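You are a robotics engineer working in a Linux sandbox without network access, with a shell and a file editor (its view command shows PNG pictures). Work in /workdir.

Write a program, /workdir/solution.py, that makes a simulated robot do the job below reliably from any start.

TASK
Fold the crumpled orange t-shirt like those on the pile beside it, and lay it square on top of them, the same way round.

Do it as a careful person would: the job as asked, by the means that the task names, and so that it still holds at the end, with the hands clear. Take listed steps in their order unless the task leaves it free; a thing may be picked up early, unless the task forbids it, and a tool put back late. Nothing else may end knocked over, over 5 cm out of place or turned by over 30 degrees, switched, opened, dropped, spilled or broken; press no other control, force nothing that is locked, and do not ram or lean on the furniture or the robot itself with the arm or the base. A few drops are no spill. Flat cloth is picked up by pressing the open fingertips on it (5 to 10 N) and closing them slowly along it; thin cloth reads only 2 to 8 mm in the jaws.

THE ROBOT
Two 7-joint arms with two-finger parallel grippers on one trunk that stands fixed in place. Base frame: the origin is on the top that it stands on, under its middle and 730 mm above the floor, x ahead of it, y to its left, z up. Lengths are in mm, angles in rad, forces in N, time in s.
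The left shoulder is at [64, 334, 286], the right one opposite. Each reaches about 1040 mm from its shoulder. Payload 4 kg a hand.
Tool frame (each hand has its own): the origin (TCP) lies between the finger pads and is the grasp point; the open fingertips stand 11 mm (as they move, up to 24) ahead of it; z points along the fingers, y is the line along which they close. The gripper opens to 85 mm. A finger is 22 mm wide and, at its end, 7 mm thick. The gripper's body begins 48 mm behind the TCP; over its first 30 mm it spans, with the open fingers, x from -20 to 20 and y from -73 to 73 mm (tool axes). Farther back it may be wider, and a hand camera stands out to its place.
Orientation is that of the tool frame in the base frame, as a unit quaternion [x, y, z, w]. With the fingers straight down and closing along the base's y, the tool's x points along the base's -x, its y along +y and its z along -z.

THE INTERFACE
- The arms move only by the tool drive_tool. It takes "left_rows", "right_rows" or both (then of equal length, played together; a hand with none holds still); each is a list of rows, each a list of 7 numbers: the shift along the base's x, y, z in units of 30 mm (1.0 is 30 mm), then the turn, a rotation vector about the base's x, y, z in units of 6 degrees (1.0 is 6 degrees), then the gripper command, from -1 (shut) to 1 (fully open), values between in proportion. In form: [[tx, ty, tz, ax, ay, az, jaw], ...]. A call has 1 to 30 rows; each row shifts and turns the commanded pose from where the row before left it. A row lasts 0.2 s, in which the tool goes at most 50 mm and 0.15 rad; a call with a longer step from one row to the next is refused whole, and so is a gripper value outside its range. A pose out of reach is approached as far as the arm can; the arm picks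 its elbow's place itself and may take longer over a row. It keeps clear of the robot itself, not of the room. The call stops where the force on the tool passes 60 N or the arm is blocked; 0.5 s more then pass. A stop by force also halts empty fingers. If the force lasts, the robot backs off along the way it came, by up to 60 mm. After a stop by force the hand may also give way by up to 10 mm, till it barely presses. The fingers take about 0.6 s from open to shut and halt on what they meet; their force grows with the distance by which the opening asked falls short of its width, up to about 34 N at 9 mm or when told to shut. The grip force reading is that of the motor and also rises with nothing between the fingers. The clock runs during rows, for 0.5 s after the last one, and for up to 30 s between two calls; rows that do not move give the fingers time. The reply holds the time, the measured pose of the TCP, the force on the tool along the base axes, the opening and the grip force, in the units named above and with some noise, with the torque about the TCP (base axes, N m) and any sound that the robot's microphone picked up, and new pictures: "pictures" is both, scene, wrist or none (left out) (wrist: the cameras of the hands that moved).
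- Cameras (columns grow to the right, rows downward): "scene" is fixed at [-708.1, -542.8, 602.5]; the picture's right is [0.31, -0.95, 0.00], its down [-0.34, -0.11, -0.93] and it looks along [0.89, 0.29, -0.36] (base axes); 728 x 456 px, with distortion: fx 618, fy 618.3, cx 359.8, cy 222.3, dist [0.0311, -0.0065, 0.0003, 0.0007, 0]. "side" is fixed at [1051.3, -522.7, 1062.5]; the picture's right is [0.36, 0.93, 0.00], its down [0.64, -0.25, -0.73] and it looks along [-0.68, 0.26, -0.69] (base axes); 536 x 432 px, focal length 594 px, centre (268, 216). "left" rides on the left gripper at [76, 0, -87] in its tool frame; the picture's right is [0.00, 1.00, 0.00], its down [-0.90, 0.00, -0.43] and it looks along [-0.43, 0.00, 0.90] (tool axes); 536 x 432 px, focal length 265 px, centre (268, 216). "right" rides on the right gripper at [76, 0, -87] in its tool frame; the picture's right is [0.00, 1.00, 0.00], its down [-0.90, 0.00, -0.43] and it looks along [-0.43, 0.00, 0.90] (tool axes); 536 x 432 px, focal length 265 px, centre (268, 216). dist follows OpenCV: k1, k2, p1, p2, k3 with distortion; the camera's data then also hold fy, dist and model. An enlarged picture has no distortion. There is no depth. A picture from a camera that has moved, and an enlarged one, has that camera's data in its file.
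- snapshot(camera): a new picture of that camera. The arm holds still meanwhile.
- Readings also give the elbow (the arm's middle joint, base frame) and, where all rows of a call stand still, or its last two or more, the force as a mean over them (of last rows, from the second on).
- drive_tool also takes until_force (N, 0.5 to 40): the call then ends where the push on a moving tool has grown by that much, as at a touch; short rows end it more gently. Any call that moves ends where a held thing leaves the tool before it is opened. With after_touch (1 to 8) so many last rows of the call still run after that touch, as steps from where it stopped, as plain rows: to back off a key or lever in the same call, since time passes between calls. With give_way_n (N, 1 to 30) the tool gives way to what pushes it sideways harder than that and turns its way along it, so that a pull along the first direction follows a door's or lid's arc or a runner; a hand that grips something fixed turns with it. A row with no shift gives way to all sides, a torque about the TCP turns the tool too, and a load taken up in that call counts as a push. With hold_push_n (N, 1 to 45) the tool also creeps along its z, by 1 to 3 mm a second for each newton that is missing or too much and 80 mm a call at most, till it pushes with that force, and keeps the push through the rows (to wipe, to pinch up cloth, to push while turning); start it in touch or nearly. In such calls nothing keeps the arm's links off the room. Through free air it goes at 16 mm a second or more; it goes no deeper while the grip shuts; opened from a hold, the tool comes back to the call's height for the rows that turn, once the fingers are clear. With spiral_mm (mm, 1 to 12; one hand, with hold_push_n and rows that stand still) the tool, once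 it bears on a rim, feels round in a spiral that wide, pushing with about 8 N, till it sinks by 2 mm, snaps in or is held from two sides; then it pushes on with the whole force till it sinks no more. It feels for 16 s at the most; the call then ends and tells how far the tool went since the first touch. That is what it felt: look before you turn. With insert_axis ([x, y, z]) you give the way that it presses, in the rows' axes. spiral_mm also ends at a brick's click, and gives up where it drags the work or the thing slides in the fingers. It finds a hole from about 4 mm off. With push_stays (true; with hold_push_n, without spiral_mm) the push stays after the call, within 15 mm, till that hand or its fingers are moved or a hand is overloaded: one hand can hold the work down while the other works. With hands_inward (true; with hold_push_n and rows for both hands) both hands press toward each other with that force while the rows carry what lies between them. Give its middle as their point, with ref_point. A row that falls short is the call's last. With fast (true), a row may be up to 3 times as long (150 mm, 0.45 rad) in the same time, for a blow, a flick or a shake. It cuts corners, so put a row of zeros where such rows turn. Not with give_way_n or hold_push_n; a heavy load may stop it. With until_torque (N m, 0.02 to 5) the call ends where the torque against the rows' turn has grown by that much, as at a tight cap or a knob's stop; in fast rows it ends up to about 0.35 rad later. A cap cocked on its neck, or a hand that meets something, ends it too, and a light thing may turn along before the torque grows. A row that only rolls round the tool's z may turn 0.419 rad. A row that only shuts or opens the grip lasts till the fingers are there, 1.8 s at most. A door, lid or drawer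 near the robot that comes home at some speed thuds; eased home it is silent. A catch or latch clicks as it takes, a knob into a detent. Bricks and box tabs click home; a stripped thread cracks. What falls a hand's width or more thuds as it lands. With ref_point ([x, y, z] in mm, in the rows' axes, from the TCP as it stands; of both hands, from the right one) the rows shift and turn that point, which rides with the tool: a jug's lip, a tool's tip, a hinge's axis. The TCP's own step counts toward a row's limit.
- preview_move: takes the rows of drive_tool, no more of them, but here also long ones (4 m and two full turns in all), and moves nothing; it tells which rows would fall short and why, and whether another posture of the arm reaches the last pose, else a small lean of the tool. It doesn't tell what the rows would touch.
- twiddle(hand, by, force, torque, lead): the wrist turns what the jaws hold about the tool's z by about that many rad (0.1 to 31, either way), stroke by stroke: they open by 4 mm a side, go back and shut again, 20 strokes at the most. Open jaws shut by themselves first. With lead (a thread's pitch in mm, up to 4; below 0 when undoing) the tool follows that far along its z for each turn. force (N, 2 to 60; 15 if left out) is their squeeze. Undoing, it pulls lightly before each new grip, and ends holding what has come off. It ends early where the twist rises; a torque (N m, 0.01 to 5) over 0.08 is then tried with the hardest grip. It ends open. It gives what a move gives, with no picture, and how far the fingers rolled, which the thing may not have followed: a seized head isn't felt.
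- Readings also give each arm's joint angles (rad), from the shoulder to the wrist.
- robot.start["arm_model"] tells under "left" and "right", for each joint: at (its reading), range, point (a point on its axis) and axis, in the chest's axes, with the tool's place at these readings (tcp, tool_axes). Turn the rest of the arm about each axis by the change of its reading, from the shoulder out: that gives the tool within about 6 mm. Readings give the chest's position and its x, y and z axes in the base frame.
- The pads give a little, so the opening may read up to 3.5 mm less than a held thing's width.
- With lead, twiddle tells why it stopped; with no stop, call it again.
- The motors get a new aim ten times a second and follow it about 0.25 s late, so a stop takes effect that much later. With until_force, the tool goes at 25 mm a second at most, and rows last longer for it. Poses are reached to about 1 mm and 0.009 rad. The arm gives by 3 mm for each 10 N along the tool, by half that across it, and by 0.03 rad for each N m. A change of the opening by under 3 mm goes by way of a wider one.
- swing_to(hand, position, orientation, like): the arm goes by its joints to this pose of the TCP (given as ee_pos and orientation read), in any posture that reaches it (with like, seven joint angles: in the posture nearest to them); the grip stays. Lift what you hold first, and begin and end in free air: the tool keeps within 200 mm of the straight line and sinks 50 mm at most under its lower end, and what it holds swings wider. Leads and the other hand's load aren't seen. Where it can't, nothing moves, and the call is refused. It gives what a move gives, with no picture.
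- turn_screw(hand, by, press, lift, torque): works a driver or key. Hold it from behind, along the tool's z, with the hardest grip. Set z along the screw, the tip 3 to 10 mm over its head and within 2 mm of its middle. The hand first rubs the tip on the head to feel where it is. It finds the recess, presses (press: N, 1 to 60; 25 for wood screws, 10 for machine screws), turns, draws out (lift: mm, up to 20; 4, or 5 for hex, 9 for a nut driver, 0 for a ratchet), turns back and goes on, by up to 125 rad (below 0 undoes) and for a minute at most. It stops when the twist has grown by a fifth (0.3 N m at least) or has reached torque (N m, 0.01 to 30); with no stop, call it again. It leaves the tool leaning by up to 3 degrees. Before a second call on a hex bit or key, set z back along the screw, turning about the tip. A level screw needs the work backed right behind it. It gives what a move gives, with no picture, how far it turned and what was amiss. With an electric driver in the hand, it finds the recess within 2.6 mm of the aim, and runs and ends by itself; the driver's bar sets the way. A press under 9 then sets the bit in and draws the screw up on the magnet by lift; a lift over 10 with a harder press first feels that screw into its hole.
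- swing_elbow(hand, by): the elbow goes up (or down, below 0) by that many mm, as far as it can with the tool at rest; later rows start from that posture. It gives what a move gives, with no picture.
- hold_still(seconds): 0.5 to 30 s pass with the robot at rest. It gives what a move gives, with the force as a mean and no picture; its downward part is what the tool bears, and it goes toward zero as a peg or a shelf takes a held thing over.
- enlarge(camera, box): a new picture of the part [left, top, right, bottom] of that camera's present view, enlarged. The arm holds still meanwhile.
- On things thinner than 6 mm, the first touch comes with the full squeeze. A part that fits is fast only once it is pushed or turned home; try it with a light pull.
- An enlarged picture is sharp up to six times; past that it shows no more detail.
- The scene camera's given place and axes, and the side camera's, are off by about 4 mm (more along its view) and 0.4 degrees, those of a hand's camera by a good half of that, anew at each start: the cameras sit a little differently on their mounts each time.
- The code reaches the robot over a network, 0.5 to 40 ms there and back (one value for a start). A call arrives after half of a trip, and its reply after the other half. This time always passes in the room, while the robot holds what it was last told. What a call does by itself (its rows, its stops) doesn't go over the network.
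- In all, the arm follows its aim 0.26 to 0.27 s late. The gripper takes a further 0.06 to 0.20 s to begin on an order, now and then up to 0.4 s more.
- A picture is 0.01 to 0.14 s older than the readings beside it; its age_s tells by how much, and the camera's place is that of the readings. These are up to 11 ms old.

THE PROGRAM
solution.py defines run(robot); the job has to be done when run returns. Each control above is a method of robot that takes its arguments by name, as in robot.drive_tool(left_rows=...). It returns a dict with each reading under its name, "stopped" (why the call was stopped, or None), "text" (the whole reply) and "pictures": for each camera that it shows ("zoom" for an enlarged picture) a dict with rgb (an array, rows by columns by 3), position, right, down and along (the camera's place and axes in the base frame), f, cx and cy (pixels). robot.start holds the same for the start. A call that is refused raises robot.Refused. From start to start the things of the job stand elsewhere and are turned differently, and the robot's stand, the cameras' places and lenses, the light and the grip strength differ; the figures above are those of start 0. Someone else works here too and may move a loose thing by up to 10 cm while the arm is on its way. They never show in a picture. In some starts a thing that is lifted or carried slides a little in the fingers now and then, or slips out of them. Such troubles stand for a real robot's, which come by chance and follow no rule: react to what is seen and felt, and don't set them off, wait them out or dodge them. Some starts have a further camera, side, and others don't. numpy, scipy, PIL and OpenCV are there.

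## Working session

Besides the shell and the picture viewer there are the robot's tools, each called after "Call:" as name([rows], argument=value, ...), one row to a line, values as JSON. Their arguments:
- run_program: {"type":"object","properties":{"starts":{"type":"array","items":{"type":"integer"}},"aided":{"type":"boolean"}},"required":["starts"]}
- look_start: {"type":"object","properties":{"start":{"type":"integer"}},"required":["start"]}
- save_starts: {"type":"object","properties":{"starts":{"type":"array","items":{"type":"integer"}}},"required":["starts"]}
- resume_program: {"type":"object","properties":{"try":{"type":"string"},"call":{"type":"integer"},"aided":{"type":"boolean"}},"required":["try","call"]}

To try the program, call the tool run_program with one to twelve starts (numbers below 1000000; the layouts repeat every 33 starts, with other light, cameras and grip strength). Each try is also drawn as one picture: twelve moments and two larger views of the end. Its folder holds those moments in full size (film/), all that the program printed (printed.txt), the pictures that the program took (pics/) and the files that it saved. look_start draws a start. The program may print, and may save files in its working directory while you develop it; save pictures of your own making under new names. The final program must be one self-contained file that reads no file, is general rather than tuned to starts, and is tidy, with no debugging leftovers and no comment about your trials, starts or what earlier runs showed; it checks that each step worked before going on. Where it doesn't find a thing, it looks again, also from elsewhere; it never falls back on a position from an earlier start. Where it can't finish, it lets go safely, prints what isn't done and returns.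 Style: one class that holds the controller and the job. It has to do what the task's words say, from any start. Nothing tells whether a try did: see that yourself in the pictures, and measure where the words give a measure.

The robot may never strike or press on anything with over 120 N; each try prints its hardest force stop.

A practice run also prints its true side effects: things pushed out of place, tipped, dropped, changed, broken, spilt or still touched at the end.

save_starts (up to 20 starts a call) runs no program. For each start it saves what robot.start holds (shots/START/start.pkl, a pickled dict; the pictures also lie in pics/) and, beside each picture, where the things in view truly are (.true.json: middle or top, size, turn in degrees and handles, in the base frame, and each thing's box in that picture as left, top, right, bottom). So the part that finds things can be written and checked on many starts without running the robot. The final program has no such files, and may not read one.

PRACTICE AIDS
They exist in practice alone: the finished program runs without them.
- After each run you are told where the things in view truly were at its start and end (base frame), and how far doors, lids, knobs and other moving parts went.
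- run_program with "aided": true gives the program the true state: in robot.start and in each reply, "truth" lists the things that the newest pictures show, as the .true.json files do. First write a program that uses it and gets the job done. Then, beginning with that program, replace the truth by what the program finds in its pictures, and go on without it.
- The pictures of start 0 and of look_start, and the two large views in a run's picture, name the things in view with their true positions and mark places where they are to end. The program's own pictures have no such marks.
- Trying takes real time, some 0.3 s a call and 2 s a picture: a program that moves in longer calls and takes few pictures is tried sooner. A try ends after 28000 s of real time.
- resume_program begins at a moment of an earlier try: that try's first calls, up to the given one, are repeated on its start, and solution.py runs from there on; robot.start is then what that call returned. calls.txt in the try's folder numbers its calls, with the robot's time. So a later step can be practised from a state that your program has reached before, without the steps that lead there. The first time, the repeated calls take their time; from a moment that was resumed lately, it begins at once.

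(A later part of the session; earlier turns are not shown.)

View /workdir/dev/o1.png

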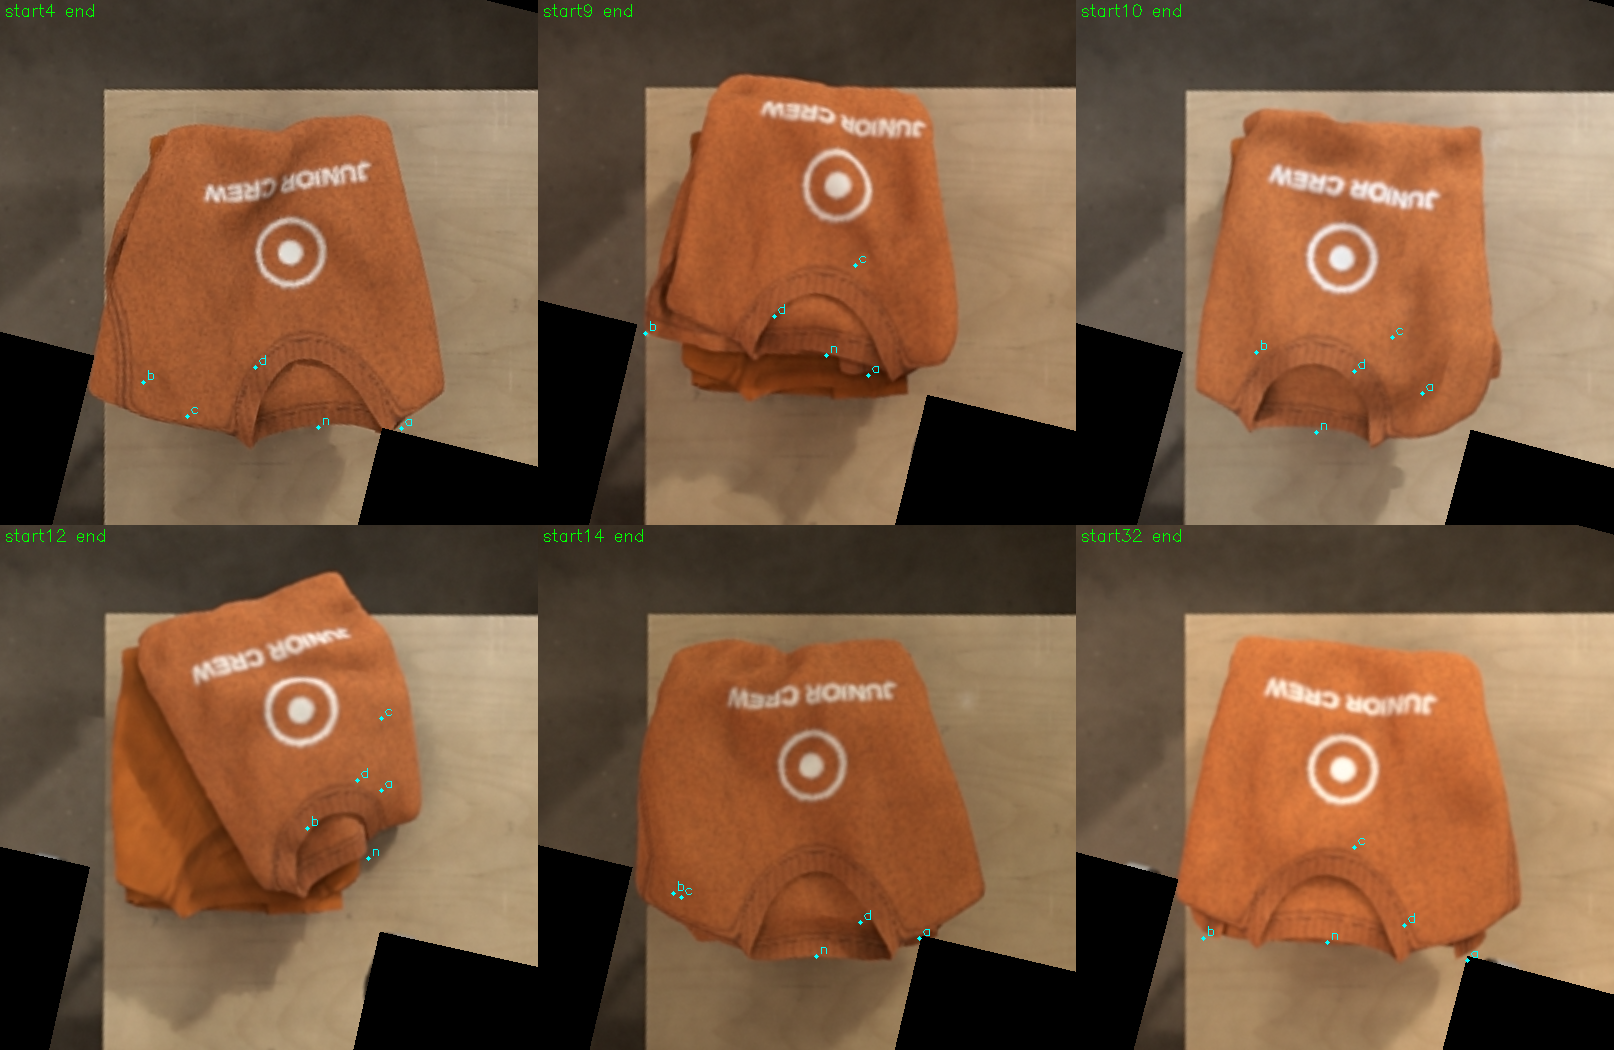

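View /workdir/runs/011_start14/film.png

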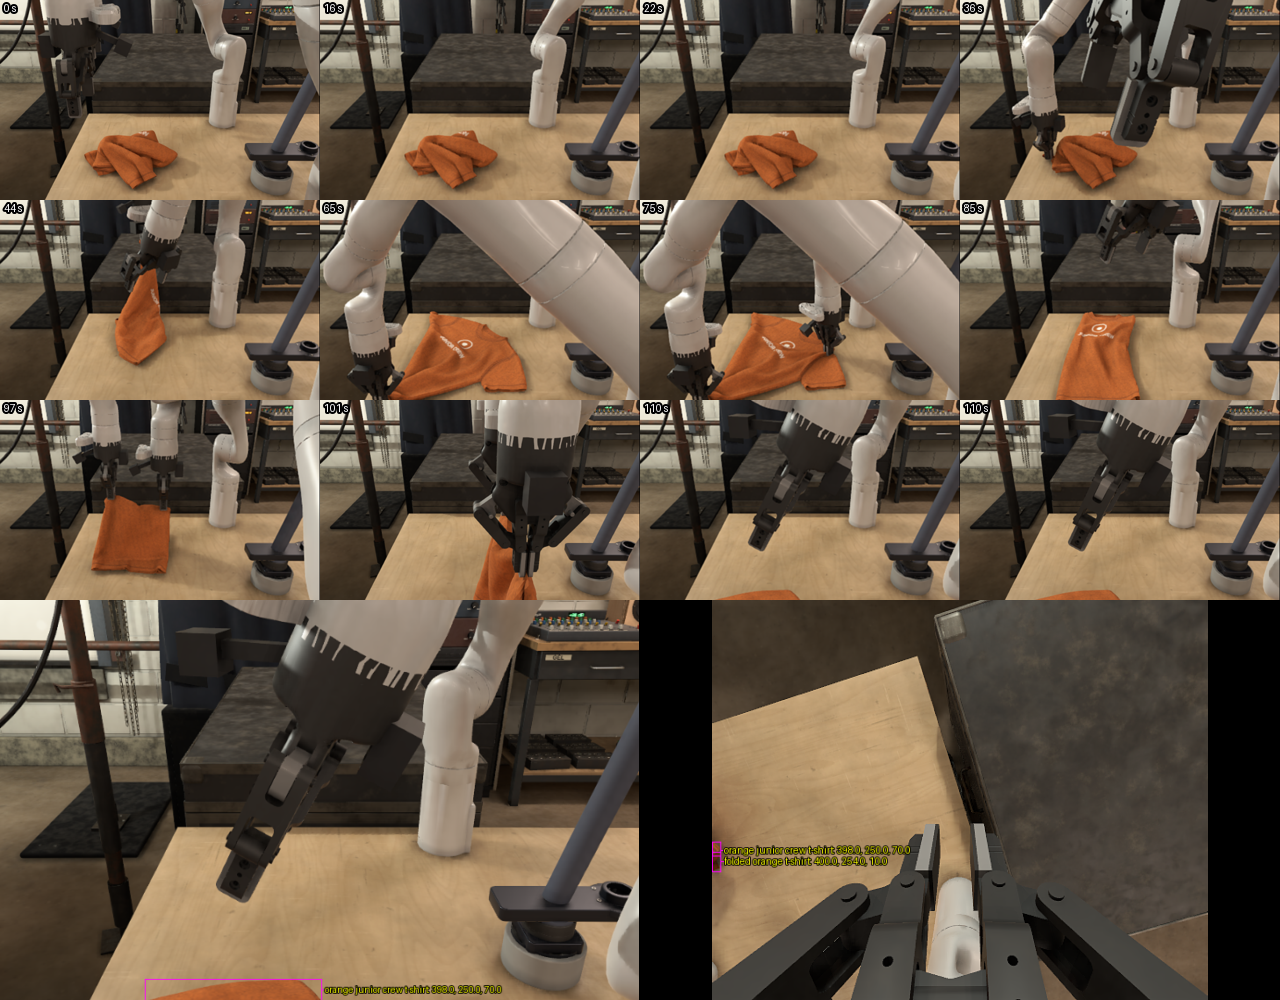

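```bash
cd /workdir && for s in 12 9 14 20; do echo == $s; grep -v "TRUTH" runs/011_start$s/log.txt | sed -n '/SHOT strip/,$p' | grep -v "snapshot\|^strip\|^ \[" | cut -c1-230 | head -24; done; python3 - <<'E'
import cv2,glob,numpy as np
t=[]
for s in (14,4,32):
    fs=sorted(glob.glob(f'runs/011_start{s}/pics/*.png'))
    fs=[f for f in fs if int(f.split('/')[-1][:3])>20 and ('side' in f or 'scene' in f)]
    print(fs)
    for f in fs[:6]:
        t.append(cv2.resize(cv2.imread(f),(640,440)))
while len(t)%4: t.append(0*t[0])
cv2.imwrite('dev/o.png',np.vstack([np.hstack(t[i:i+4]) for i in range(0,len(t),4)]))
E
```

```text
== 12
SHOT strip 19
short 0 -12.912903576202353 span 146.0
#20 [503 t=86.3] drive_tool n=15 {'fast': True}
     l [ 288. -128.   27.] [ 0.002       0.00600794 -0.00799393] err [ 3.1 -1.2  7.4] 0.9 F[-0.3, 1.2, 13.8] w4.5 g44.8 q[-1.52 -1.05 -2.13  1.6  -1.    1.07 -0.32]
     r [ 438. -128.   28.] [-0.00999992  0.00600983  0.00196994] err [3.2 0.6 8. ] 0.4 F[0.8, 0.6, 15.5] w3.6 g45.0 q[-2.16 -0.86 -2.31  1.9  -0.89  0.8   0.35]
#21 [518 t=87.4] drive_tool n=6 {'pictures': 'wrist', 'fast': True}
     l [ 287. -127.  128.] [-7.99995733e-03 -1.59997227e-05 -3.99993067e-03] err [   0.2    0.  -157.3] 0.3 F[-0.1, -0.1, -0.3] w4.5 g44.9 q[-1.49 -0.9  -2.04  1.52 -0.84  1.24 -0.41]
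     r [ 434. -128.  154.] [-0.00999992  0.00397989 -0.00401989] err [   1.1    1.1 -130.7] 0.3 F[-0.2, 0.2, 0.5] w3.6 g45.2 q[-2.03 -0.65 -2.11  1.79 -0.63  1.07  0.14]
     ! left hand out of reach, approached as far as the arm can: row 3 (row 3: the arm would meet the other arm; short by 23.0 mm and 0.0 rad)
MISHAP an arm fell short of its aim
SHOT halved 21
#24 [541 t=89.5] drive_tool n=10 {'pictures': 'wrist', 'fast': True}
     l [274. -71. 150.] [-1.76249159e-01  1.76042191e-04  1.99247753e-03] err [  25.8 -386.9 -160.7] 76.2 F[0.2, -0.4, -0.6] w4.5 g45.0 q[-1.37 -0.91 -1.78  1.69 -0.92  1.34 -0.06]
     r [416. -87. 178.] [-0.23854016  0.00174763 -0.00222353] err [ 157.4 -257.6 -133.1] 72.8 F[0.2, 0.4, -0.5] w3.6 g44.4 q[-1.97 -0.59 -2.19  1.74 -0.53  1.1  -0.29]
     ! left hand out of reach, approached as far as the arm can: row 2 (row 2: the arm would meet the robot's body; short by 21.0 mm and 0.052 rad)
MISHAP an arm fell short of its aim
SHOT over pile 24
#27 [676 t=101.6] drive_tool n=30 {'pictures': 'wrist', 'fast': True}
     l [340. 268. 329.] [-0.2176929   0.43166297 -0.09584705] err [ 1.8 -0.6 -0.9] 0.2 F[-0.8, 0.1, -0.8] w85.1 g0.1 q[-2.21  0.42 -2.65  2.15  0.35  0.94 -0.36]
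     r [ 308. -408.  430.] [-0.30037937  0.2837464  -0.08354029] err [-0.1 -1.3  0.1] 0.3 F[0.1, 0.2, 0.3] w15.3 g0.1 q[-0.7  -0.35 -0.21  1.77 -0.13  1.43  0.2 ]
SHOT end 27
END abcdn [[-98.0, 365.0], [-37.0, 392.0], [-102.0, 308.0], [-80.0, 356.0], [-85.0, 419.0]]
== 9
SHOT strip 21
short 0 -3.1905118545647753 span 146.0
#22 [534 t=91.1] drive_tool n=15 {'fast': True}
     l [ 458. -139.   28.] [-0.0680418   0.00979415 -0.00633927] err [ 2.7 -2.4  7.6] 0.7 F[0.9, 0.5, 10.6] w5.4 g18.1 q[ 1.06  1.02  0.42  1.19 -0.42  1.   -0.54]
     r [ 308. -125.   28.] [-0.07004142  0.00785803 -0.00427928] err [2.8 1.1 7.9] 0.5 F[-2.1, 0.2, 21.1] w7.5 g20.3 q[ 0.56  0.59 -0.18  2.26  0.36  0.31 -1.12]
#23 [557 t=93.0] drive_tool n=6 {'pictures': 'wrist', 'fast': True}
     l [ 454. -135.  287.] [-0.06604205  0.00360323 -0.01213088] err [0.8 1.2 1.6] 0.9 F[4.4, 0.4, -0.6] w5.1 g18.3 q[ 0.99  0.77  0.35  0.79 -0.25  1.6  -0.68]
     r [ 306. -126.  282.] [-0.07404023  0.01969565 -0.00873717] err [-1.1  0.5 -2.8] 1.2 F[-4.6, -0.3, -1.0] w6.4 g16.9 q[ 0.33  0.07 -0.4   1.87  0.05  1.19 -0.82]
SHOT halved 23
#26 [586 t=95.8] drive_tool n=11 {'pictures': 'wrist', 'fast': True}
     l [268. 327. 318.] [ 1.49864081 -0.0058584  -0.00545023] err [ 0.4  0.1 -0.9] 0.5 F[0.6, 3.7, -0.6] w5.1 g17.0 q[ 0.92 -0.34  0.63  2.04  0.19  1.39 -1.85]
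     r [257. 180. 319.] [1.49581379 0.00607781 0.0110953 ] err [-1.  -1.4  0.3] 0.7 F[0.1, -3.4, -0.3] w5.8 g15.7 q[ 0.87  0.67 -0.74  1.01  0.44  1.59  0.02]
SHOT over pile 26
#29 [640 t=102.4] drive_tool n=27 {'pictures': 'wrist', 'fast': True}
     l [349. 259. 331.] [-0.24056858  0.43860309 -0.10175919] err [ 0.7 -1.   1.2] 0.4 F[0.4, 0.1, -0.1] w85.4 g0.0 q[ 0.78 -0.39  0.32  2.15  0.27  0.93 -0.33]
     r [ 309. -405.  428.] [-0.30668295  0.29247828 -0.09191745] err [ 0.3  1.5 -1.8] 0.5 F[-0.6, 0.2, -0.4] w15.7 g0.1 q[-0.35 -0.35 -0.03  1.78 -0.01  1.4   0.01]
SHOT end 29
END abcdn [[-54.0, 452.0], [126.0, 432.0], [-38.0, 365.0], [24.0, 410.0], [-20.0, 438.0]]
== 14
SHOT strip 20
short 0 -12.104294970778454 span 149.02929326714923
#21 [567 t=91.0] drive_tool n=15 {'fast': True}
     l [ 286. -144.   28.] [-0.02999775 -0.00011997 -0.00799816] err [ 0.9 -3.3  8.2] 0.5 F[-0.3, -0.9, 11.7] w2.1 g39.9 q[ 0.82  0.91 -0.52  1.56  0.56  0.82 -1.53]
     r [ 441. -147.   28.] [-0.03799543 -0.00188531  0.0060358 ] err [ 2.7 -0.9  7.6] 0.5 F[-0.9, -1.5, 17.0] w2.3 g39.7 q[-2.35 -0.77 -2.54  1.92 -0.7   0.67  0.21]
#22 [626 t=97.0] drive_tool n=6 {'pictures': 'wrist', 'fast': True}
     l [ 285. -142.  172.] [-2.99977503e-02 -5.99864231e-05 -3.99909487e-03] err [  -1.7   -0.7 -113. ] 0.2 F[-0.6, -0.2, -0.4] w2.1 g40.0 q[ 1.75  0.9   1.25  1.47 -0.86  1.39 -0.43]
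     r [ 439. -148.  204.] [-0.03599611 -0.00596205  0.00210731] err [  2.5  -1.8 -80.5] 0.5 F[0.8, 0.4, -0.3] w2.0 g39.0 q[-2.17 -0.48 -2.3   1.73 -0.4   1.12 -0.04]
     ! left hand out of reach, approached as far as the arm can: row 4 (row 4: the arm would meet the other arm; short by 35.0 mm and 0.0 rad)
MISHAP an arm fell short of its aim
SHOT halved 22
#25 [656 t=100.6] drive_tool n=10 {'pictures': 'wrist', 'fast': True}
     l [246. 315. 311.] [-1.51988795 -0.00253909 -0.01137993] err [-2.1 -1.  -2.1] 0.7 F[-1.7, 3.8, -0.8] w2.1 g39.7 q[ 2.73  0.32  2.92  2.09 -0.08  1.37  1.73]
     r [256. 167. 316.] [-1.52271507 -0.00296317  0.00558644] err [0.  0.2 3.1] 0.4 F[1.2, -5.2, 0.1] w2.0 g39.7 q[-1.48 -0.76 -1.94  1.06 -0.71  1.71 -2.22]
SHOT over pile 25
#28 [700 t=109.7] drive_tool n=27 {'pictures': 'wrist', 'fast': True}
     l [338. 264. 330.] [-0.23218144  0.43080559 -0.10099335] err [ 0.7 -0.5 -0.2] 0.2 F[0.3, 0.1, 0.2] w85.1 g0.2 q[ 2.39  0.51  2.73  2.18 -0.49  1.09  0.74]
     r [ 306. -402.  431.] [-0.29437905  0.2888002  -0.09152182] err [-2.1  4.6  1. ] 0.4 F[0.3, -0.5, -0.1] w15.9 g0.1 q[-0.72 -0.37 -0.23  1.77 -0.14  1.43  0.2 ]
SHOT end 28
END abcdn [[-88.0, 480.0], [107.0, 435.0], [100.0, 438.0], [-42.0, 465.0], [-6.0, 490.0]]
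== 20
SHOT strip 21
short 0 -2.7516173294752093 span 146.0
#22 [491 t=87.9] drive_tool n=15 {'fast': True}
     l [442. -90. 155.] [-0.20033233  0.00116974 -0.04834936] err [-13.3  42.4 134.8] 7.8 F[-1.1, -1.5, -2.5] w38.3 g0.1 q[ 1.36  0.94  1.15  1.35 -0.9   1.37 -0.01]
     r [ 268. -155.  161.] [-0.02001935  0.09015892  0.01310183] err [-37.7 -33.1 141. ] 6.0 F[0.1, -0.1, -0.8] w38.5 g0.0 q[ 0.38  0.12 -0.41  2.31  0.16  0.66 -0.93]
     ! stops so far: 1
     ! stopped in row 6 (left hand): the arm was blocked (arm near the other arm); the commanded pose is now the measured one
MISHAP stopped in row 6 (left hand): the arm was blocked (arm near the other arm); the commanded pose is now the measured one
Traceback (most recent call last):
  File "solution.py", line 967, in go
    self.spread(turn); self.make_strip(); self.lay_on_pile()
                                          ~~~~~~~~~~~~~~~~^^
  File "solution.py", line 867, in lay_on_pile
    self.pinch(grips, self.last_opening)
    ~~~~~~~~~~^^^^^^^^^^^^^^^^^^^^^^^^^^
  File "solution.py", line 559, in pinch
    self.send()
    ~~~~~~~~~^^
  File "solution.py", line 952, in send
    try: super().send(hands, **options)
         ~~~~~~~~~~~~^^^^^^^^^^^^^^^^^^
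  File "solution.py", line 489, in send
    raise Mishap(reply["stopped"])
<run_path>.Mishap: stopped in row 6 (left hand): the arm was blocked (arm near the other arm); the commanded pose is now the measured one
['runs/011_start14/pics/027_scene.png', 'runs/011_start14/pics/028_side.png', 'runs/011_start14/pics/035_scene.png', 'runs/011_start14/pics/036_side.png', 'runs/011_start14/pics/038_scene.png', 'runs/011_start14/pics/039_side.png', 'runs/011_start14/pics/042_scene.png', 'runs/011_start14/pics/043_side.png']
['runs/011_start4/pics/026_scene.png', 'runs/011_start4/pics/027_side.png', 'runs/011_start4/pics/034_scene.png', 'runs/011_start4/pics/035_side.png', 'runs/011_start4/pics/037_scene.png', 'runs/011_start4/pics/038_side.png', 'runs/011_start4/pics/041_scene.png', 'runs/011_start4/pics/042_side.png']
['runs/011_start32/pics/026_scene.png', 'runs/011_start32/pics/027_side.png', 'runs/011_start32/pics/034_scene.png', 'runs/011_start32/pics/035_side.png', 'runs/011_start32/pics/037_scene.png', 'runs/011_start32/pics/038_side.png', 'runs/011_start32/pics/041_scene.png', 'runs/011_start32/pics/042_side.png']
```

View /workdir/dev/o.png

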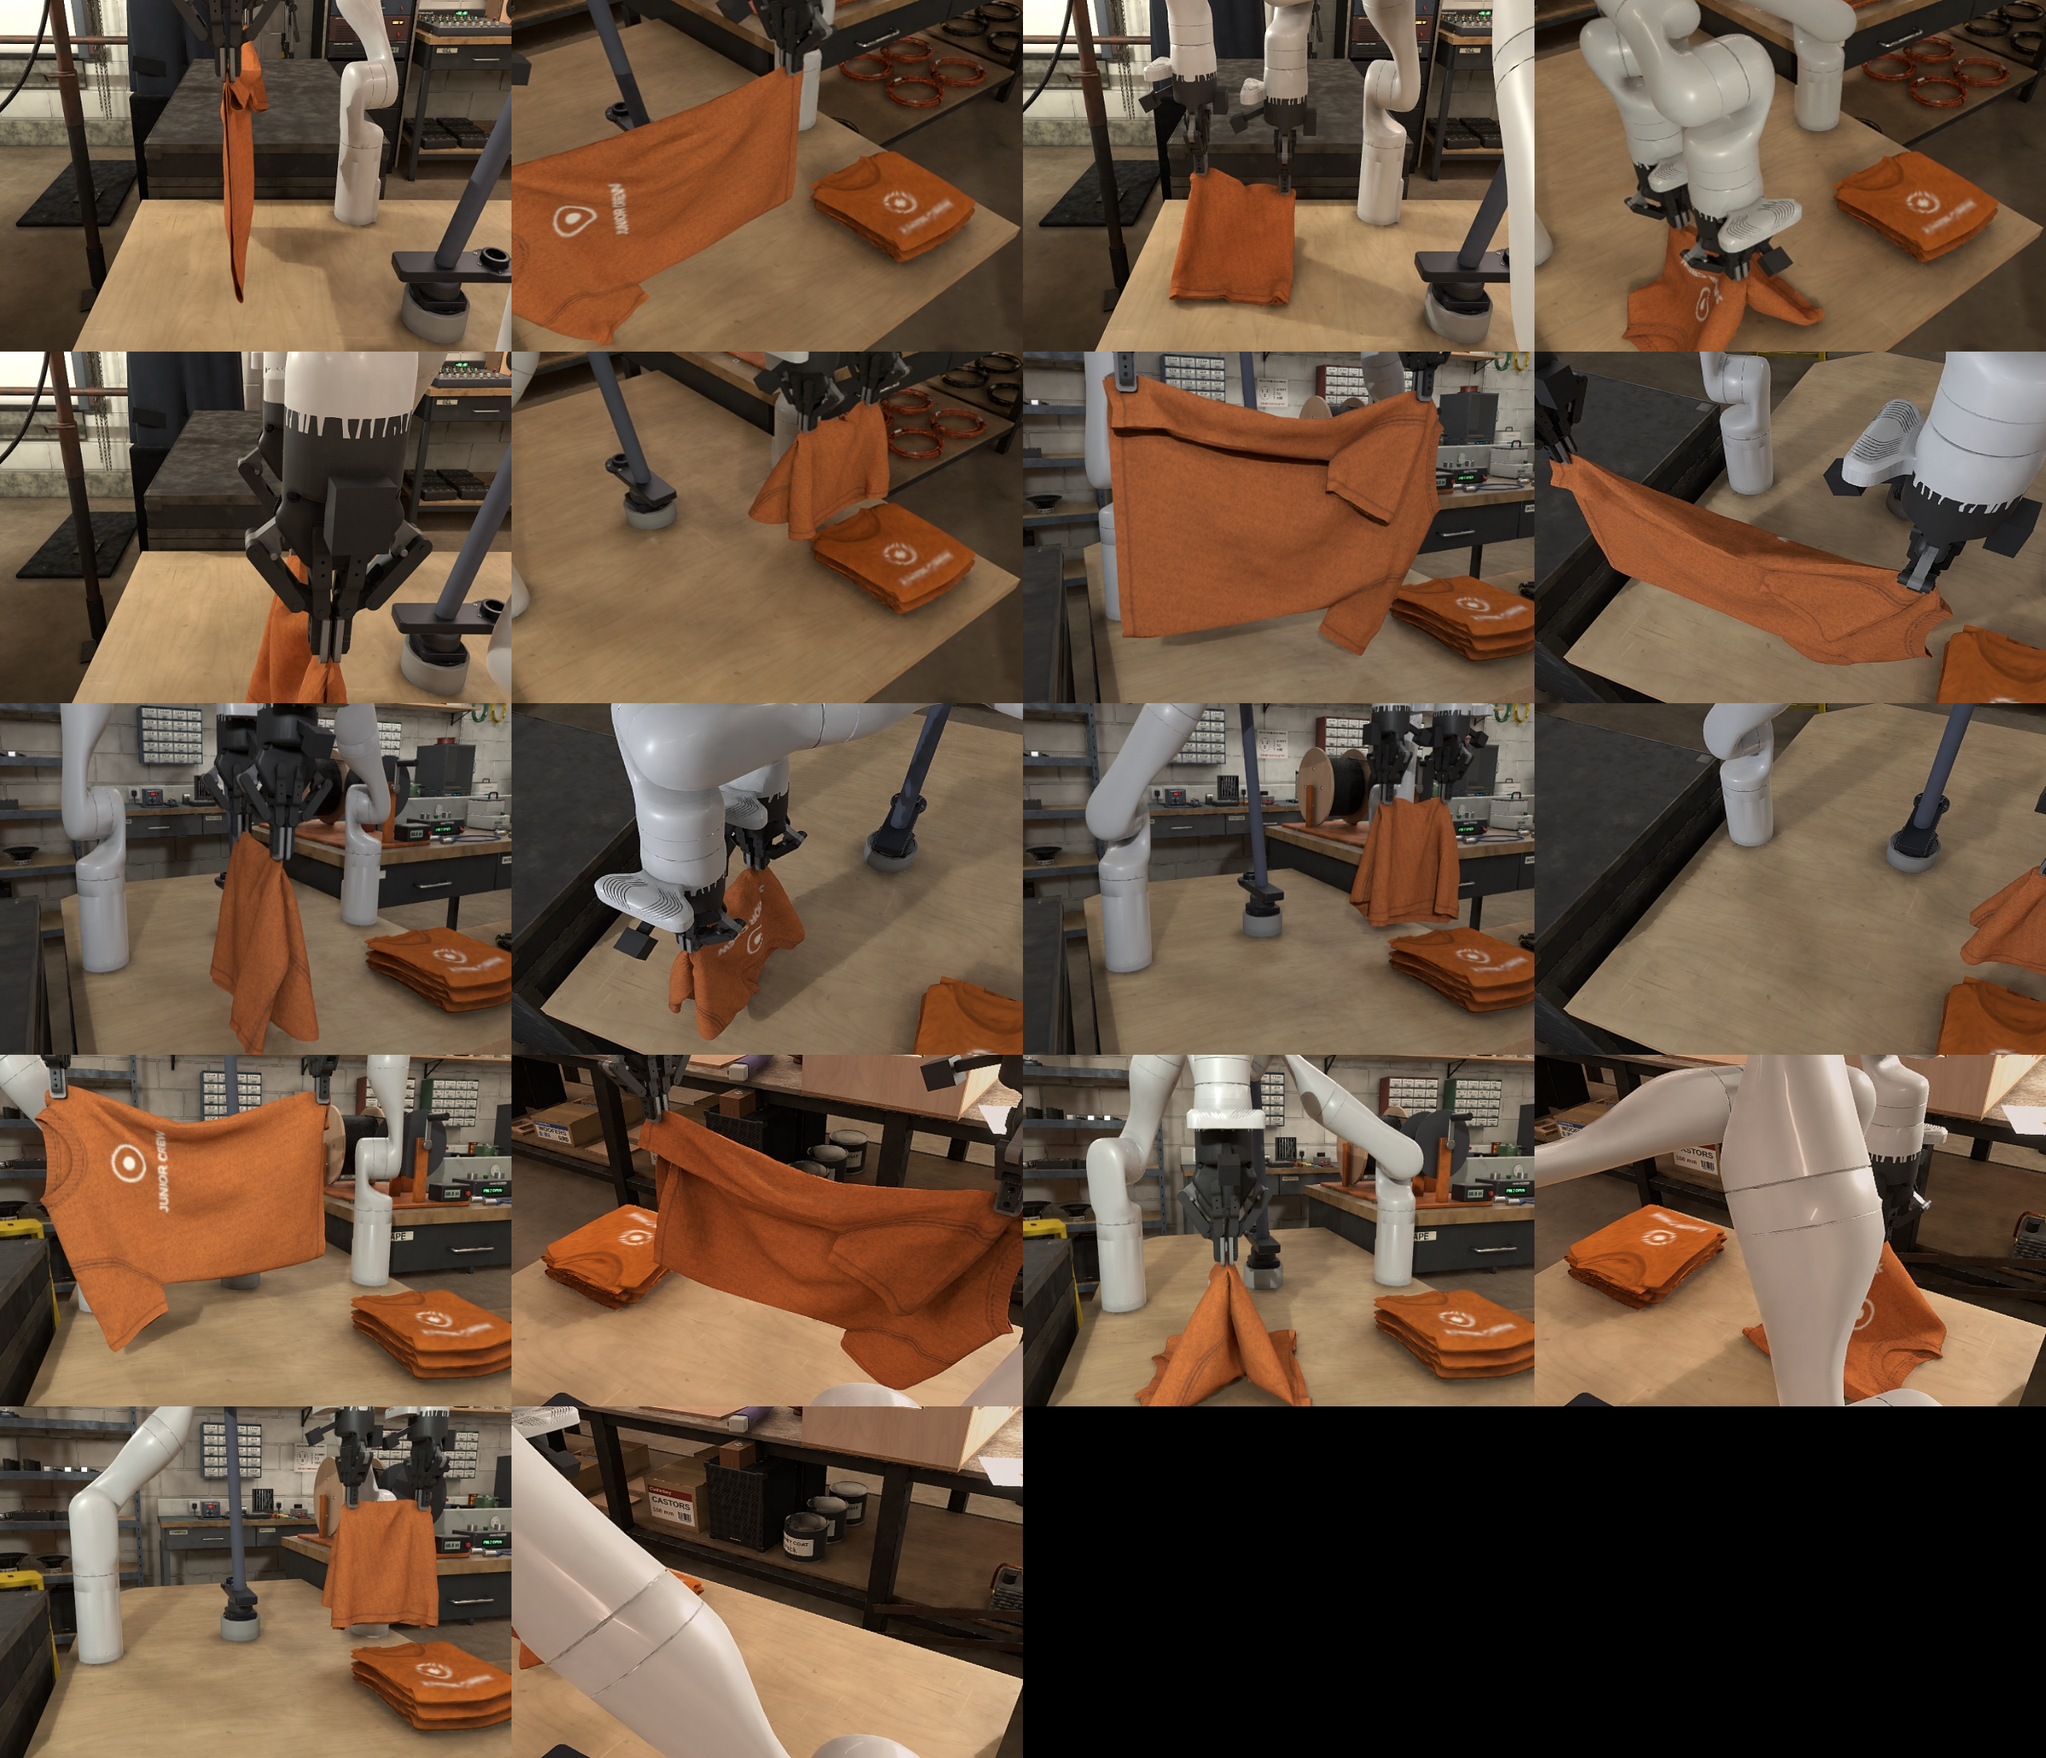

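```bash
cd /workdir && for s in 4 12 14 20 32; do echo == $s; grep "^#\|^     [lr] \[" runs/011_start$s/log.txt | python3 -c "
import sys,re
cur=''
for l in sys.stdin:
    if l.startswith('#'):
        if 'snapshot' in l: continue
        print(); print(l.split()[0].ljust(4),l.split()[2].ljust(9),re.search(r'n=\d+',l).group().ljust(5),end=' ')
    else:
        p=re.search(r'\[(.*?)\] \[(.*?)\]',l); q=re.search(r'q\[(.*)\]',l).group(1).split()
        print(l[5],' '.join('%5d'%float(v) for v in p.group(1).split()),'|',' '.join('%5.2f'%float(v) for v in q),end='   ')
"; echo; done
```

```text
== 4

#1   t=7.8]    n=0   l   294   217   500 |  0.43 -0.45 -0.00  1.67 -0.01  1.42  0.02   r   462  -343   302 |  0.86  0.44  1.33  1.63 -0.44  1.41 -2.62   
#2   t=16.1]   n=0   l   294   217   500 |  0.43 -0.45 -0.00  1.67 -0.01  1.42  0.02   r   294  -217   500 |  0.45 -0.45  0.00  1.68  0.00  1.42  0.00   
#3   t=16.9]   n=1   l   294   216   499 |  0.42 -0.45 -0.01  1.68 -0.01  1.42  0.02   r   294  -217   500 |  0.45 -0.45  0.00  1.67  0.00  1.42  0.00   
#4   t=18.8]   n=5   l   329   461   501 |  0.06 -0.46  0.20  1.72  0.27  1.30 -0.30   r   331  -461   499 |  0.07 -0.46  0.21  1.73  0.27  1.29 -0.30   
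#5   t=22.0]   n=10  l    62   170   502 |  0.75 -0.50 -0.22  1.56 -0.23  1.88  0.51   r    62  -170   500 |  0.74 -0.50 -0.22  1.56 -0.24  1.88  0.51   
#6   t=25.3]   n=10  l   322   264   328 |  0.23 -0.42  0.00  2.19 -0.01  0.93  0.03   r   307  -409   433 |  0.11 -0.37  0.24  1.77  0.13  1.44 -0.18   
#7   t=28.4]   n=6   l   308   407   430 | -0.00 -0.36  0.17  1.78  0.10  1.42 -0.13   r   281  -157   379 |  0.50 -0.41 -0.08  2.02 -0.08  1.09  0.10   
#8   t=35.1]   n=18  l   480  -106    26 |  0.65  1.01 -0.32  1.21  0.34  0.97 -0.92   r   307  -408   433 |  0.10 -0.37  0.23  1.77  0.13  1.44 -0.17   
#9   t=37.9]   n=11  l   340   -73   614 |  0.46  0.28 -0.91  0.73  0.40  1.71  0.58   r   307  -408   433 |  0.10 -0.37  0.23  1.77  0.13  1.44 -0.17   
#12  t=42.6]   n=20  l    79   188   308 |  0.23 -0.57 -0.53  2.14 -0.28  1.51  1.05   r   238  -108   281 |  0.61 -0.34 -0.18  2.30 -0.15  0.74  0.19   
#13  t=53.1]   n=18  l    79   188   308 |  0.23 -0.57 -0.53  2.14 -0.28  1.51  1.05   r   331    -6    27 |  0.97  0.69  0.15  1.96 -0.20  0.50 -1.68   
#14  t=55.7]   n=9   l   244   216   400 |  1.72 -0.40  0.70  1.78  0.26  1.68  2.42   r   662     7   403 |  0.55  0.64  0.09  0.73 -0.07  1.34 -0.95   
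#15  t=63.5]   n=29  l   236   108   380 |  1.66 -0.47  0.37  2.03  0.36  1.16 -0.46   r   494  -339    35 |  0.01  0.69  0.06  1.89 -0.08  0.56 -0.36   
#16  t=70.2]   n=14  l   386    46    26 |  1.18  0.80  0.71  1.93 -0.80  0.71  1.27   r   494  -339    36 |  0.01  0.69  0.06  1.89 -0.08  0.57 -0.36   
#17  t=72.4]   n=8   l   457    59   410 |  1.06  0.49  0.90  1.02 -0.39  1.78  1.34   r   432  -353   412 |  0.29  0.14  0.43  1.38 -0.06  1.63 -1.50   
#20  t=80.3]   n=30  l   324    92   333 |  1.56 -0.22  0.69  1.98  0.19  0.96  0.04   r   277  -298   335 |  0.31 -0.39  0.12  2.08  0.04  1.24 -0.30   
#21  t=81.4]   n=2   l   274   104   379 |  1.34 -0.36  0.32  1.99  0.23  1.07 -0.27   r   224  -288   381 |  0.42 -0.56  0.06  2.01  0.06  1.43 -0.12   
#22  t=91.8]   n=15  l   490  -152    28 |  0.96  1.07  0.29  1.02 -0.28  1.08 -0.61   r   329  -136    28 |  0.52  0.60 -0.14  2.24  0.26  0.31 -0.95   
#23  t=93.5]   n=6   l   486  -149   285 |  0.94  0.80  0.30  0.74 -0.22  1.54 -0.67   r   329  -138   287 |  0.34  0.10 -0.30  1.83  0.03  1.22 -0.72   
#26  t=97.2]   n=11  l   241   335   324 |  0.86 -0.42  0.53  2.06  0.21  1.44 -1.90   r   234   179   325 |  0.94  0.64 -0.65  1.02  0.37  1.59  0.03   
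#29  t=104.1]  n=27  l   325   264   329 |  0.84 -0.46  0.32  2.19  0.32  0.98 -0.40   r   309  -407   434 | -0.21 -0.34  0.05  1.76  0.03  1.43 -0.03   
== 12

#1   t=7.8]    n=0   l   294   217   500 |  0.42 -0.45 -0.01  1.68 -0.01  1.42  0.02   r   445  -312   309 | -0.86  0.65 -1.57  1.61  0.65  1.54  2.40   
#2   t=15.3]   n=0   l   294   217   500 |  0.42 -0.45 -0.01  1.68 -0.01  1.42  0.02   r   294  -217   500 |  0.43 -0.45 -0.00  1.68 -0.01  1.42  0.02   
#3   t=16.1]   n=1   l   294   217   500 |  0.42 -0.45 -0.00  1.67 -0.02  1.42  0.02   r   294  -217   500 |  0.43 -0.45 -0.00  1.67 -0.01  1.42  0.02   
#4   t=17.9]   n=5   l   332   462   501 |  0.05 -0.45  0.21  1.72  0.26  1.29 -0.29   r   331  -462   499 |  0.06 -0.46  0.21  1.72  0.26  1.29 -0.30   
#5   t=20.1]   n=5   l   322   252   328 |  0.40 -0.41  0.06  2.19  0.05  0.92 -0.07   r   309  -407   429 |  0.13 -0.37  0.23  1.79  0.15  1.42 -0.20   
#6   t=23.4]   n=6   l   308   407   428 |  0.15 -0.37  0.25  1.79  0.15  1.42 -0.21   r   276   -80   382 |  0.59 -0.28 -0.17  1.94 -0.10  1.04  0.12   
#7   t=30.0]   n=14  l   308   407   428 |  0.15 -0.37  0.25  1.79  0.15  1.42 -0.21   r   462    -4    26 |  0.66  0.83 -0.03  1.60  0.03  0.72 -0.62   
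#8   t=33.5]   n=10  l   308   407   428 |  0.15 -0.37  0.25  1.79  0.15  1.42 -0.21   r   392   -42   614 |  0.64  0.15 -0.11  0.77  0.03  1.79 -0.30   
#11  t=38.7]   n=19  l   322   -18   277 |  0.63  0.08 -0.30  1.99  0.03  0.64 -0.02   r   315  -402   308 |  0.11 -0.10  0.35  1.95  0.04  1.29  0.65   
#12  t=43.7]   n=17  l   398   -87    26 |  0.62  0.92 -0.48  1.51  0.53  0.84  1.25   r   315  -402   308 |  0.11 -0.10  0.35  1.95  0.04  1.29  0.65   
#13  t=47.7]   n=13  l   157   170   401 |  0.27 -0.35 -0.43  1.79 -0.14  1.67  1.07   r    67  -291   400 | -0.69 -0.83 -0.23  1.92 -0.06  2.00 -0.98   
#14  t=55.7]   n=30  l   532    97    32 |  0.30  0.86 -0.28  1.54  0.30  0.79  1.07   r   183  -214   379 | -1.40  0.63 -2.80  2.01  0.38  1.53 -0.67   
#15  t=60.6]   n=14  l   532    97    32 |  0.30  0.86 -0.28  1.54  0.30  0.79  1.07   r   178  -124    27 | -1.74 -0.65 -2.45  2.39 -0.88  0.56  0.63   
#16  t=65.0]   n=9   l   320    79   410 |  0.56  0.13 -0.24  1.40  0.03  1.62  0.78   r   317  -332   410 | -1.20  0.65 -2.18  1.63  0.56  1.87  0.05   
#19  t=77.1]   n=28  l   283    99   382 |  0.70 -0.30 -0.06  1.96 -0.05  1.04  0.07   r   233  -291   380 | -1.78  0.65 -2.76  2.01  0.44  1.55 -0.78   
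#20  t=86.3]   n=15  l   288  -128    27 | -1.52 -1.05 -2.13  1.60 -1.00  1.07 -0.32   r   438  -128    28 | -2.16 -0.86 -2.31  1.90 -0.89  0.80  0.35   
#21  t=87.4]   n=6   l   287  -127   128 | -1.49 -0.90 -2.04  1.52 -0.84  1.24 -0.41   r   434  -128   154 | -2.03 -0.65 -2.11  1.79 -0.63  1.07  0.14   
#24  t=89.5]   n=10  l   274   -71   150 | -1.37 -0.91 -1.78  1.69 -0.92  1.34 -0.06   r   416   -87   178 | -1.97 -0.59 -2.19  1.74 -0.53  1.10 -0.29   
#27  t=101.6]  n=30  l   340   268   329 | -2.21  0.42 -2.65  2.15  0.35  0.94 -0.36   r   308  -408   430 | -0.70 -0.35 -0.21  1.77 -0.13  1.43  0.20   
== 14

#1   t=7.9]    n=0   l   294   217   499 |  0.42 -0.45 -0.01  1.68 -0.01  1.42  0.02   r   524  -370   263 |  0.53  0.54  1.00  1.51 -0.46  1.35 -2.63   
#2   t=16.2]   n=0   l   294   217   499 |  0.42 -0.45 -0.01  1.68 -0.01  1.42  0.02   r   294  -217   500 |  0.46 -0.45  0.00  1.68  0.00  1.42  0.00   
#3   t=17.0]   n=1   l   294   217   501 |  0.42 -0.45 -0.01  1.67 -0.01  1.42  0.02   r   294  -217   500 |  0.45 -0.45  0.00  1.68  0.00  1.42  0.00   
#4   t=18.8]   n=5   l   330   461   501 |  0.05 -0.46  0.20  1.72  0.26  1.30 -0.29   r   329  -463   498 |  0.06 -0.46  0.21  1.73  0.27  1.29 -0.30   
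#5   t=22.1]   n=10  l    61   171   501 |  0.75 -0.50 -0.22  1.56 -0.24  1.88  0.51   r    62  -170   500 |  0.74 -0.50 -0.22  1.57 -0.24  1.88  0.51   
#6   t=25.7]   n=10  l   316   262   330 |  0.23 -0.43 -0.00  2.19 -0.02  0.94  0.04   r   309  -407   428 |  0.11 -0.36  0.23  1.78  0.13  1.42 -0.19   
#7   t=29.2]   n=5   l   309   407   430 | -0.00 -0.36  0.17  1.78  0.09  1.42 -0.13   r   308  -139   379 |  0.51 -0.32 -0.08  1.98 -0.07  1.04  0.09   
#8   t=35.9]   n=14  l   309   407   430 | -0.00 -0.36  0.17  1.78  0.09  1.42 -0.13   r   510  -102    26 |  0.50  0.80  0.05  1.65 -0.06  0.69 -0.61   
#9   t=38.5]   n=10  l   309   407   430 | -0.00 -0.36  0.17  1.78  0.09  1.42 -0.13   r   398   -48   616 |  0.61  0.16 -0.12  0.74  0.03  1.81 -0.19   
#12  t=43.8]   n=19  l   331   -26   278 |  0.51  0.11 -0.44  1.96  0.09  0.64 -0.07   r   353  -418   311 |  0.01  0.00  0.31  1.85  0.00  1.29  0.82   
#13  t=53.2]   n=16  l   386  -107    26 |  0.64  0.95 -0.53  1.47  0.56  0.87  0.86   r   353  -418   311 |  0.01  0.00  0.31  1.85 -0.00  1.29  0.82   
#14  t=56.7]   n=10  l   148   133   402 |  0.27 -0.29 -0.56  1.74 -0.16  1.65  0.85   r    96  -334   400 | -0.98 -0.63 -0.19  1.92 -0.03  1.93 -0.87   
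#15  t=64.5]   n=28  l   530    93    35 |  0.26  0.86 -0.35  1.54  0.36  0.80  0.93   r   196  -230   380 | -1.45  0.65 -2.78  2.01  0.39  1.54 -0.72   
#16  t=74.9]   n=14  l   530    93    35 |  0.26  0.86 -0.35  1.54  0.36  0.80  0.93   r   208  -122    27 | -1.81 -0.63 -2.48  2.40 -0.94  0.48  0.76   
#17  t=78.1]   n=9   l   332    64   410 |  0.49  0.18 -0.35  1.34  0.06  1.63  0.76   r   317  -333   411 | -1.31  0.57 -2.13  1.63  0.49  1.81  0.77   
#20  t=85.3]   n=30  l   290    91   382 |  0.58 -0.28 -0.14  1.94 -0.09  1.04  0.10   r   239  -297   382 | -2.07  0.62 -2.79  2.00  0.35  1.47 -0.56   
#21  t=91.0]   n=15  l   286  -144    28 |  0.82  0.91 -0.52  1.56  0.56  0.82 -1.53   r   441  -147    28 | -2.35 -0.77 -2.54  1.92 -0.70  0.67  0.21   
#22  t=97.0]   n=6   l   285  -142   172 |  1.75  0.90  1.25  1.47 -0.86  1.39 -0.43   r   439  -148   204 | -2.17 -0.48 -2.30  1.73 -0.40  1.12 -0.04   
#25  t=100.6]  n=10  l   246   315   311 |  2.73  0.32  2.92  2.09 -0.08  1.37  1.73   r   256   167   316 | -1.48 -0.76 -1.94  1.06 -0.71  1.71 -2.22   
#28  t=109.7]  n=27  l   338   264   330 |  2.39  0.51  2.73  2.18 -0.49  1.09  0.74   r   306  -402   431 | -0.72 -0.37 -0.23  1.77 -0.14  1.43  0.20   
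== 20

#1   t=7.8]    n=0   l   294   217   500 |  0.42 -0.45 -0.00  1.67 -0.02  1.42  0.02   r   455  -297   353 | -0.77  0.52 -1.41  1.46  0.52  1.59  2.54   
#2   t=15.8]   n=0   l   294   217   500 |  0.42 -0.45 -0.00  1.67 -0.02  1.42  0.02   r   294  -217   500 |  0.43 -0.45 -0.00  1.67 -0.01  1.42  0.01   
#3   t=16.6]   n=1   l   293   217   500 |  0.42 -0.45 -0.01  1.67 -0.01  1.42  0.02   r   294  -217   500 |  0.43 -0.45 -0.00  1.67 -0.01  1.42  0.01   
#4   t=18.4]   n=5   l   329   460   500 |  0.05 -0.46  0.20  1.73  0.27  1.29 -0.30   r   331  -461   500 |  0.07 -0.46  0.21  1.72  0.27  1.29 -0.30   
#5   t=21.6]   n=10  l    62   171   499 |  0.75 -0.51 -0.22  1.57 -0.23  1.87  0.51   r    62  -171   500 |  0.74 -0.51 -0.21  1.57 -0.24  1.88  0.52   
#6   t=24.8]   n=10  l   345   260   331 |  0.23 -0.35 -0.00  2.14 -0.00  0.91  0.01   r   308  -407   430 |  0.11 -0.37  0.23  1.78  0.13  1.42 -0.18   
#7   t=27.9]   n=6   l   307   407   429 |  0.00 -0.36  0.16  1.78  0.10  1.42 -0.14   r   270  -136   380 |  0.53 -0.39 -0.11  2.01 -0.10  1.09  0.14   
#8   t=35.0]   n=18  l   467   -66    26 |  0.61  0.94 -0.29  1.38  0.31  0.87 -1.10   r   307  -407   430 |  0.12 -0.37  0.23  1.78  0.14  1.42 -0.19   
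#9   t=37.8]   n=11  l   351   -48   615 |  0.47  0.24 -0.77  0.73  0.30  1.73  0.33   r   307  -407   429 |  0.12 -0.37  0.23  1.78  0.14  1.42 -0.19   
#12  t=42.4]   n=20  l    79   203   310 |  0.28 -0.59 -0.47  2.15 -0.25  1.53  0.72   r   246   -87   279 |  0.61 -0.27 -0.22  2.26 -0.14  0.71  0.18   
#13  t=53.1]   n=21  l    79   203   310 |  0.28 -0.59 -0.47  2.15 -0.25  1.53  0.72   r   291   -21    26 |  1.08  0.65  0.21  2.08 -0.30  0.44 -2.22   
#14  t=55.9]   n=10  l   249   215   401 |  1.79 -0.42  0.74  1.77  0.28  1.69  2.38   r   669     5   399 |  0.52  0.65  0.06  0.74 -0.04  1.31 -0.94   
#15  t=63.8]   n=29  l   241   109   381 |  2.61  0.65  2.68  2.03 -0.65  1.46  1.00   r   496  -339    34 | -0.00  0.69  0.03  1.89 -0.05  0.55 -0.39   
#16  t=68.7]   n=14  l   390    58    26 |  1.36  0.96  1.08  1.95 -1.09  0.95  1.57   r   496  -339    34 | -0.00  0.69  0.03  1.89 -0.05  0.55 -0.39   
#17  t=70.9]   n=8   l   461    54   410 |  1.17  0.60  1.25  1.01 -0.59  1.86  1.47   r   430  -356   411 |  0.25  0.13  0.39  1.39 -0.05  1.63 -1.51   
#20  t=82.8]   n=30  l   321    92   335 |  2.35  0.48  2.25  1.99 -0.65  1.23  1.04   r   275  -302   334 |  0.27 -0.40  0.11  2.09  0.02  1.24 -0.27   
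#21  t=83.9]   n=2   l   275   102   381 |  2.43  0.65  2.56  1.99 -0.71  1.46  0.99   r   225  -290   380 |  0.38 -0.56  0.06  2.02  0.05  1.42 -0.09   
#22  t=87.9]   n=15  l   442   -90   155 |  1.36  0.94  1.15  1.35 -0.90  1.37 -0.01   r   268  -155   161 |  0.38  0.12 -0.41  2.31  0.16  0.66 -0.93   
== 32

#1   t=7.8]    n=0   l   294   217   500 |  0.43 -0.45  0.00  1.68 -0.01  1.42  0.02   r   371  -272   345 |  2.05 -0.53  1.26  1.75  0.51  1.57  2.30   
#2   t=15.1]   n=0   l   294   217   500 |  0.43 -0.45  0.00  1.68 -0.01  1.42  0.02   r   294  -217   500 |  0.44 -0.45 -0.00  1.67 -0.00  1.42  0.01   
#3   t=15.9]   n=1   l   294   218   501 |  0.43 -0.45 -0.00  1.67 -0.01  1.42  0.01   r   294  -217   501 |  0.44 -0.46  0.00  1.68 -0.01  1.42  0.02   
#4   t=17.6]   n=5   l   330   462   496 |  0.06 -0.46  0.21  1.74  0.27  1.28 -0.30   r   331  -462   497 |  0.05 -0.46  0.20  1.74  0.26  1.28 -0.29   
#5   t=20.8]   n=10  l    62   170   498 |  0.75 -0.50 -0.22  1.57 -0.23  1.87  0.50   r    64  -173   501 |  0.75 -0.50 -0.20  1.57 -0.24  1.88  0.52   
#6   t=24.8]   n=10  l   317   263   329 |  0.23 -0.43 -0.01  2.19 -0.01  0.94  0.02   r   309  -407   431 |  0.12 -0.37  0.23  1.78  0.14  1.42 -0.19   
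#7   t=28.3]   n=5   l   306   409   429 | -0.00 -0.36  0.16  1.79  0.10  1.42 -0.14   r   294  -157   382 |  0.50 -0.39 -0.06  2.00 -0.06  1.08  0.09   
#8   t=34.7]   n=15  l   306   409   429 | -0.00 -0.36  0.16  1.79  0.10  1.42 -0.14   r   497   -80    26 |  0.51  0.80 -0.01  1.66  0.01  0.68 -0.38   
#9   t=37.4]   n=10  l   306   409   428 | -0.00 -0.36  0.16  1.79  0.10  1.42 -0.14   r   397   -50   616 |  0.56  0.15 -0.18  0.75  0.04  1.80  0.00   
#12  t=41.8]   n=19  l   321   -30   284 |  0.50  0.10 -0.49  1.95  0.11  0.67 -0.11   r   319  -411   312 |  0.02 -0.09  0.30  1.92  0.02  1.30  0.99   
#13  t=51.0]   n=17  l   413  -119    27 |  0.59  1.00 -0.61  1.38  0.64  0.93  1.08   r   319  -411   312 |  0.02 -0.09  0.30  1.92  0.02  1.30  0.99   
#14  t=54.7]   n=14  l   165   170   400 |  0.08 -0.37 -0.51  1.79 -0.18  1.67  1.20   r    70  -279   401 | -0.76 -0.84 -0.23  1.91 -0.09  2.01 -0.92   
#15  t=62.8]   n=30  l   541    92    34 |  0.22  0.89 -0.42  1.50  0.44  0.84  0.99   r   187  -215   382 | -1.32  0.65 -2.77  2.00  0.40  1.55 -0.71   
#16  t=73.0]   n=14  l   541    92    34 |  0.22  0.89 -0.42  1.50  0.44  0.84  0.99   r   190  -113    27 | -1.76 -0.62 -2.49  2.40 -0.94  0.48  0.66   
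#17  t=76.3]   n=9   l   335    66   409 |  0.39  0.19 -0.48  1.35  0.09  1.62  0.78   r   309  -346   410 | -1.30  0.63 -2.18  1.64  0.52  1.86  0.68   
#20  t=88.2]   n=30  l   302    73   190 |  0.47  0.21 -0.40  2.07  0.13  0.76  0.48   r   263  -333   187 | -1.23  0.72 -1.83  2.28  0.66  1.23  0.19   
#21  t=89.8]   n=5   l   293    80   383 |  0.36 -0.26 -0.32  1.92 -0.16  1.03  0.18   r   228  -306   380 | -2.04  0.64 -2.79  2.01  0.36  1.52 -0.61   
#22  t=101.6]  n=15  l   307  -145    28 |  1.31  0.87  0.38  1.54 -0.39  0.80 -0.72   r   465  -155    28 | -2.34 -0.81 -2.46  1.87 -0.75  0.73  0.24   
#23  t=104.9]  n=6   l   303  -140   160 |  1.73  1.00  1.36  1.45 -0.97  1.46 -0.31   r   461  -156   201 | -2.18 -0.55 -2.22  1.68 -0.47  1.14  0.01   
#26  t=108.3]  n=11  l   240   332   318 |  2.58  0.35  2.88  2.08 -0.09  1.40  1.94   r   230   177   324 | -1.42 -0.80 -1.82  1.03 -0.80  1.78 -2.33   
#29  t=116.5]  n=27  l   324   258   332 |  2.33  0.57  2.74  2.19 -0.54  1.17  0.83   r   308  -408   439 | -0.76 -0.36 -0.24  1.74 -0.15  1.45  0.22   
```

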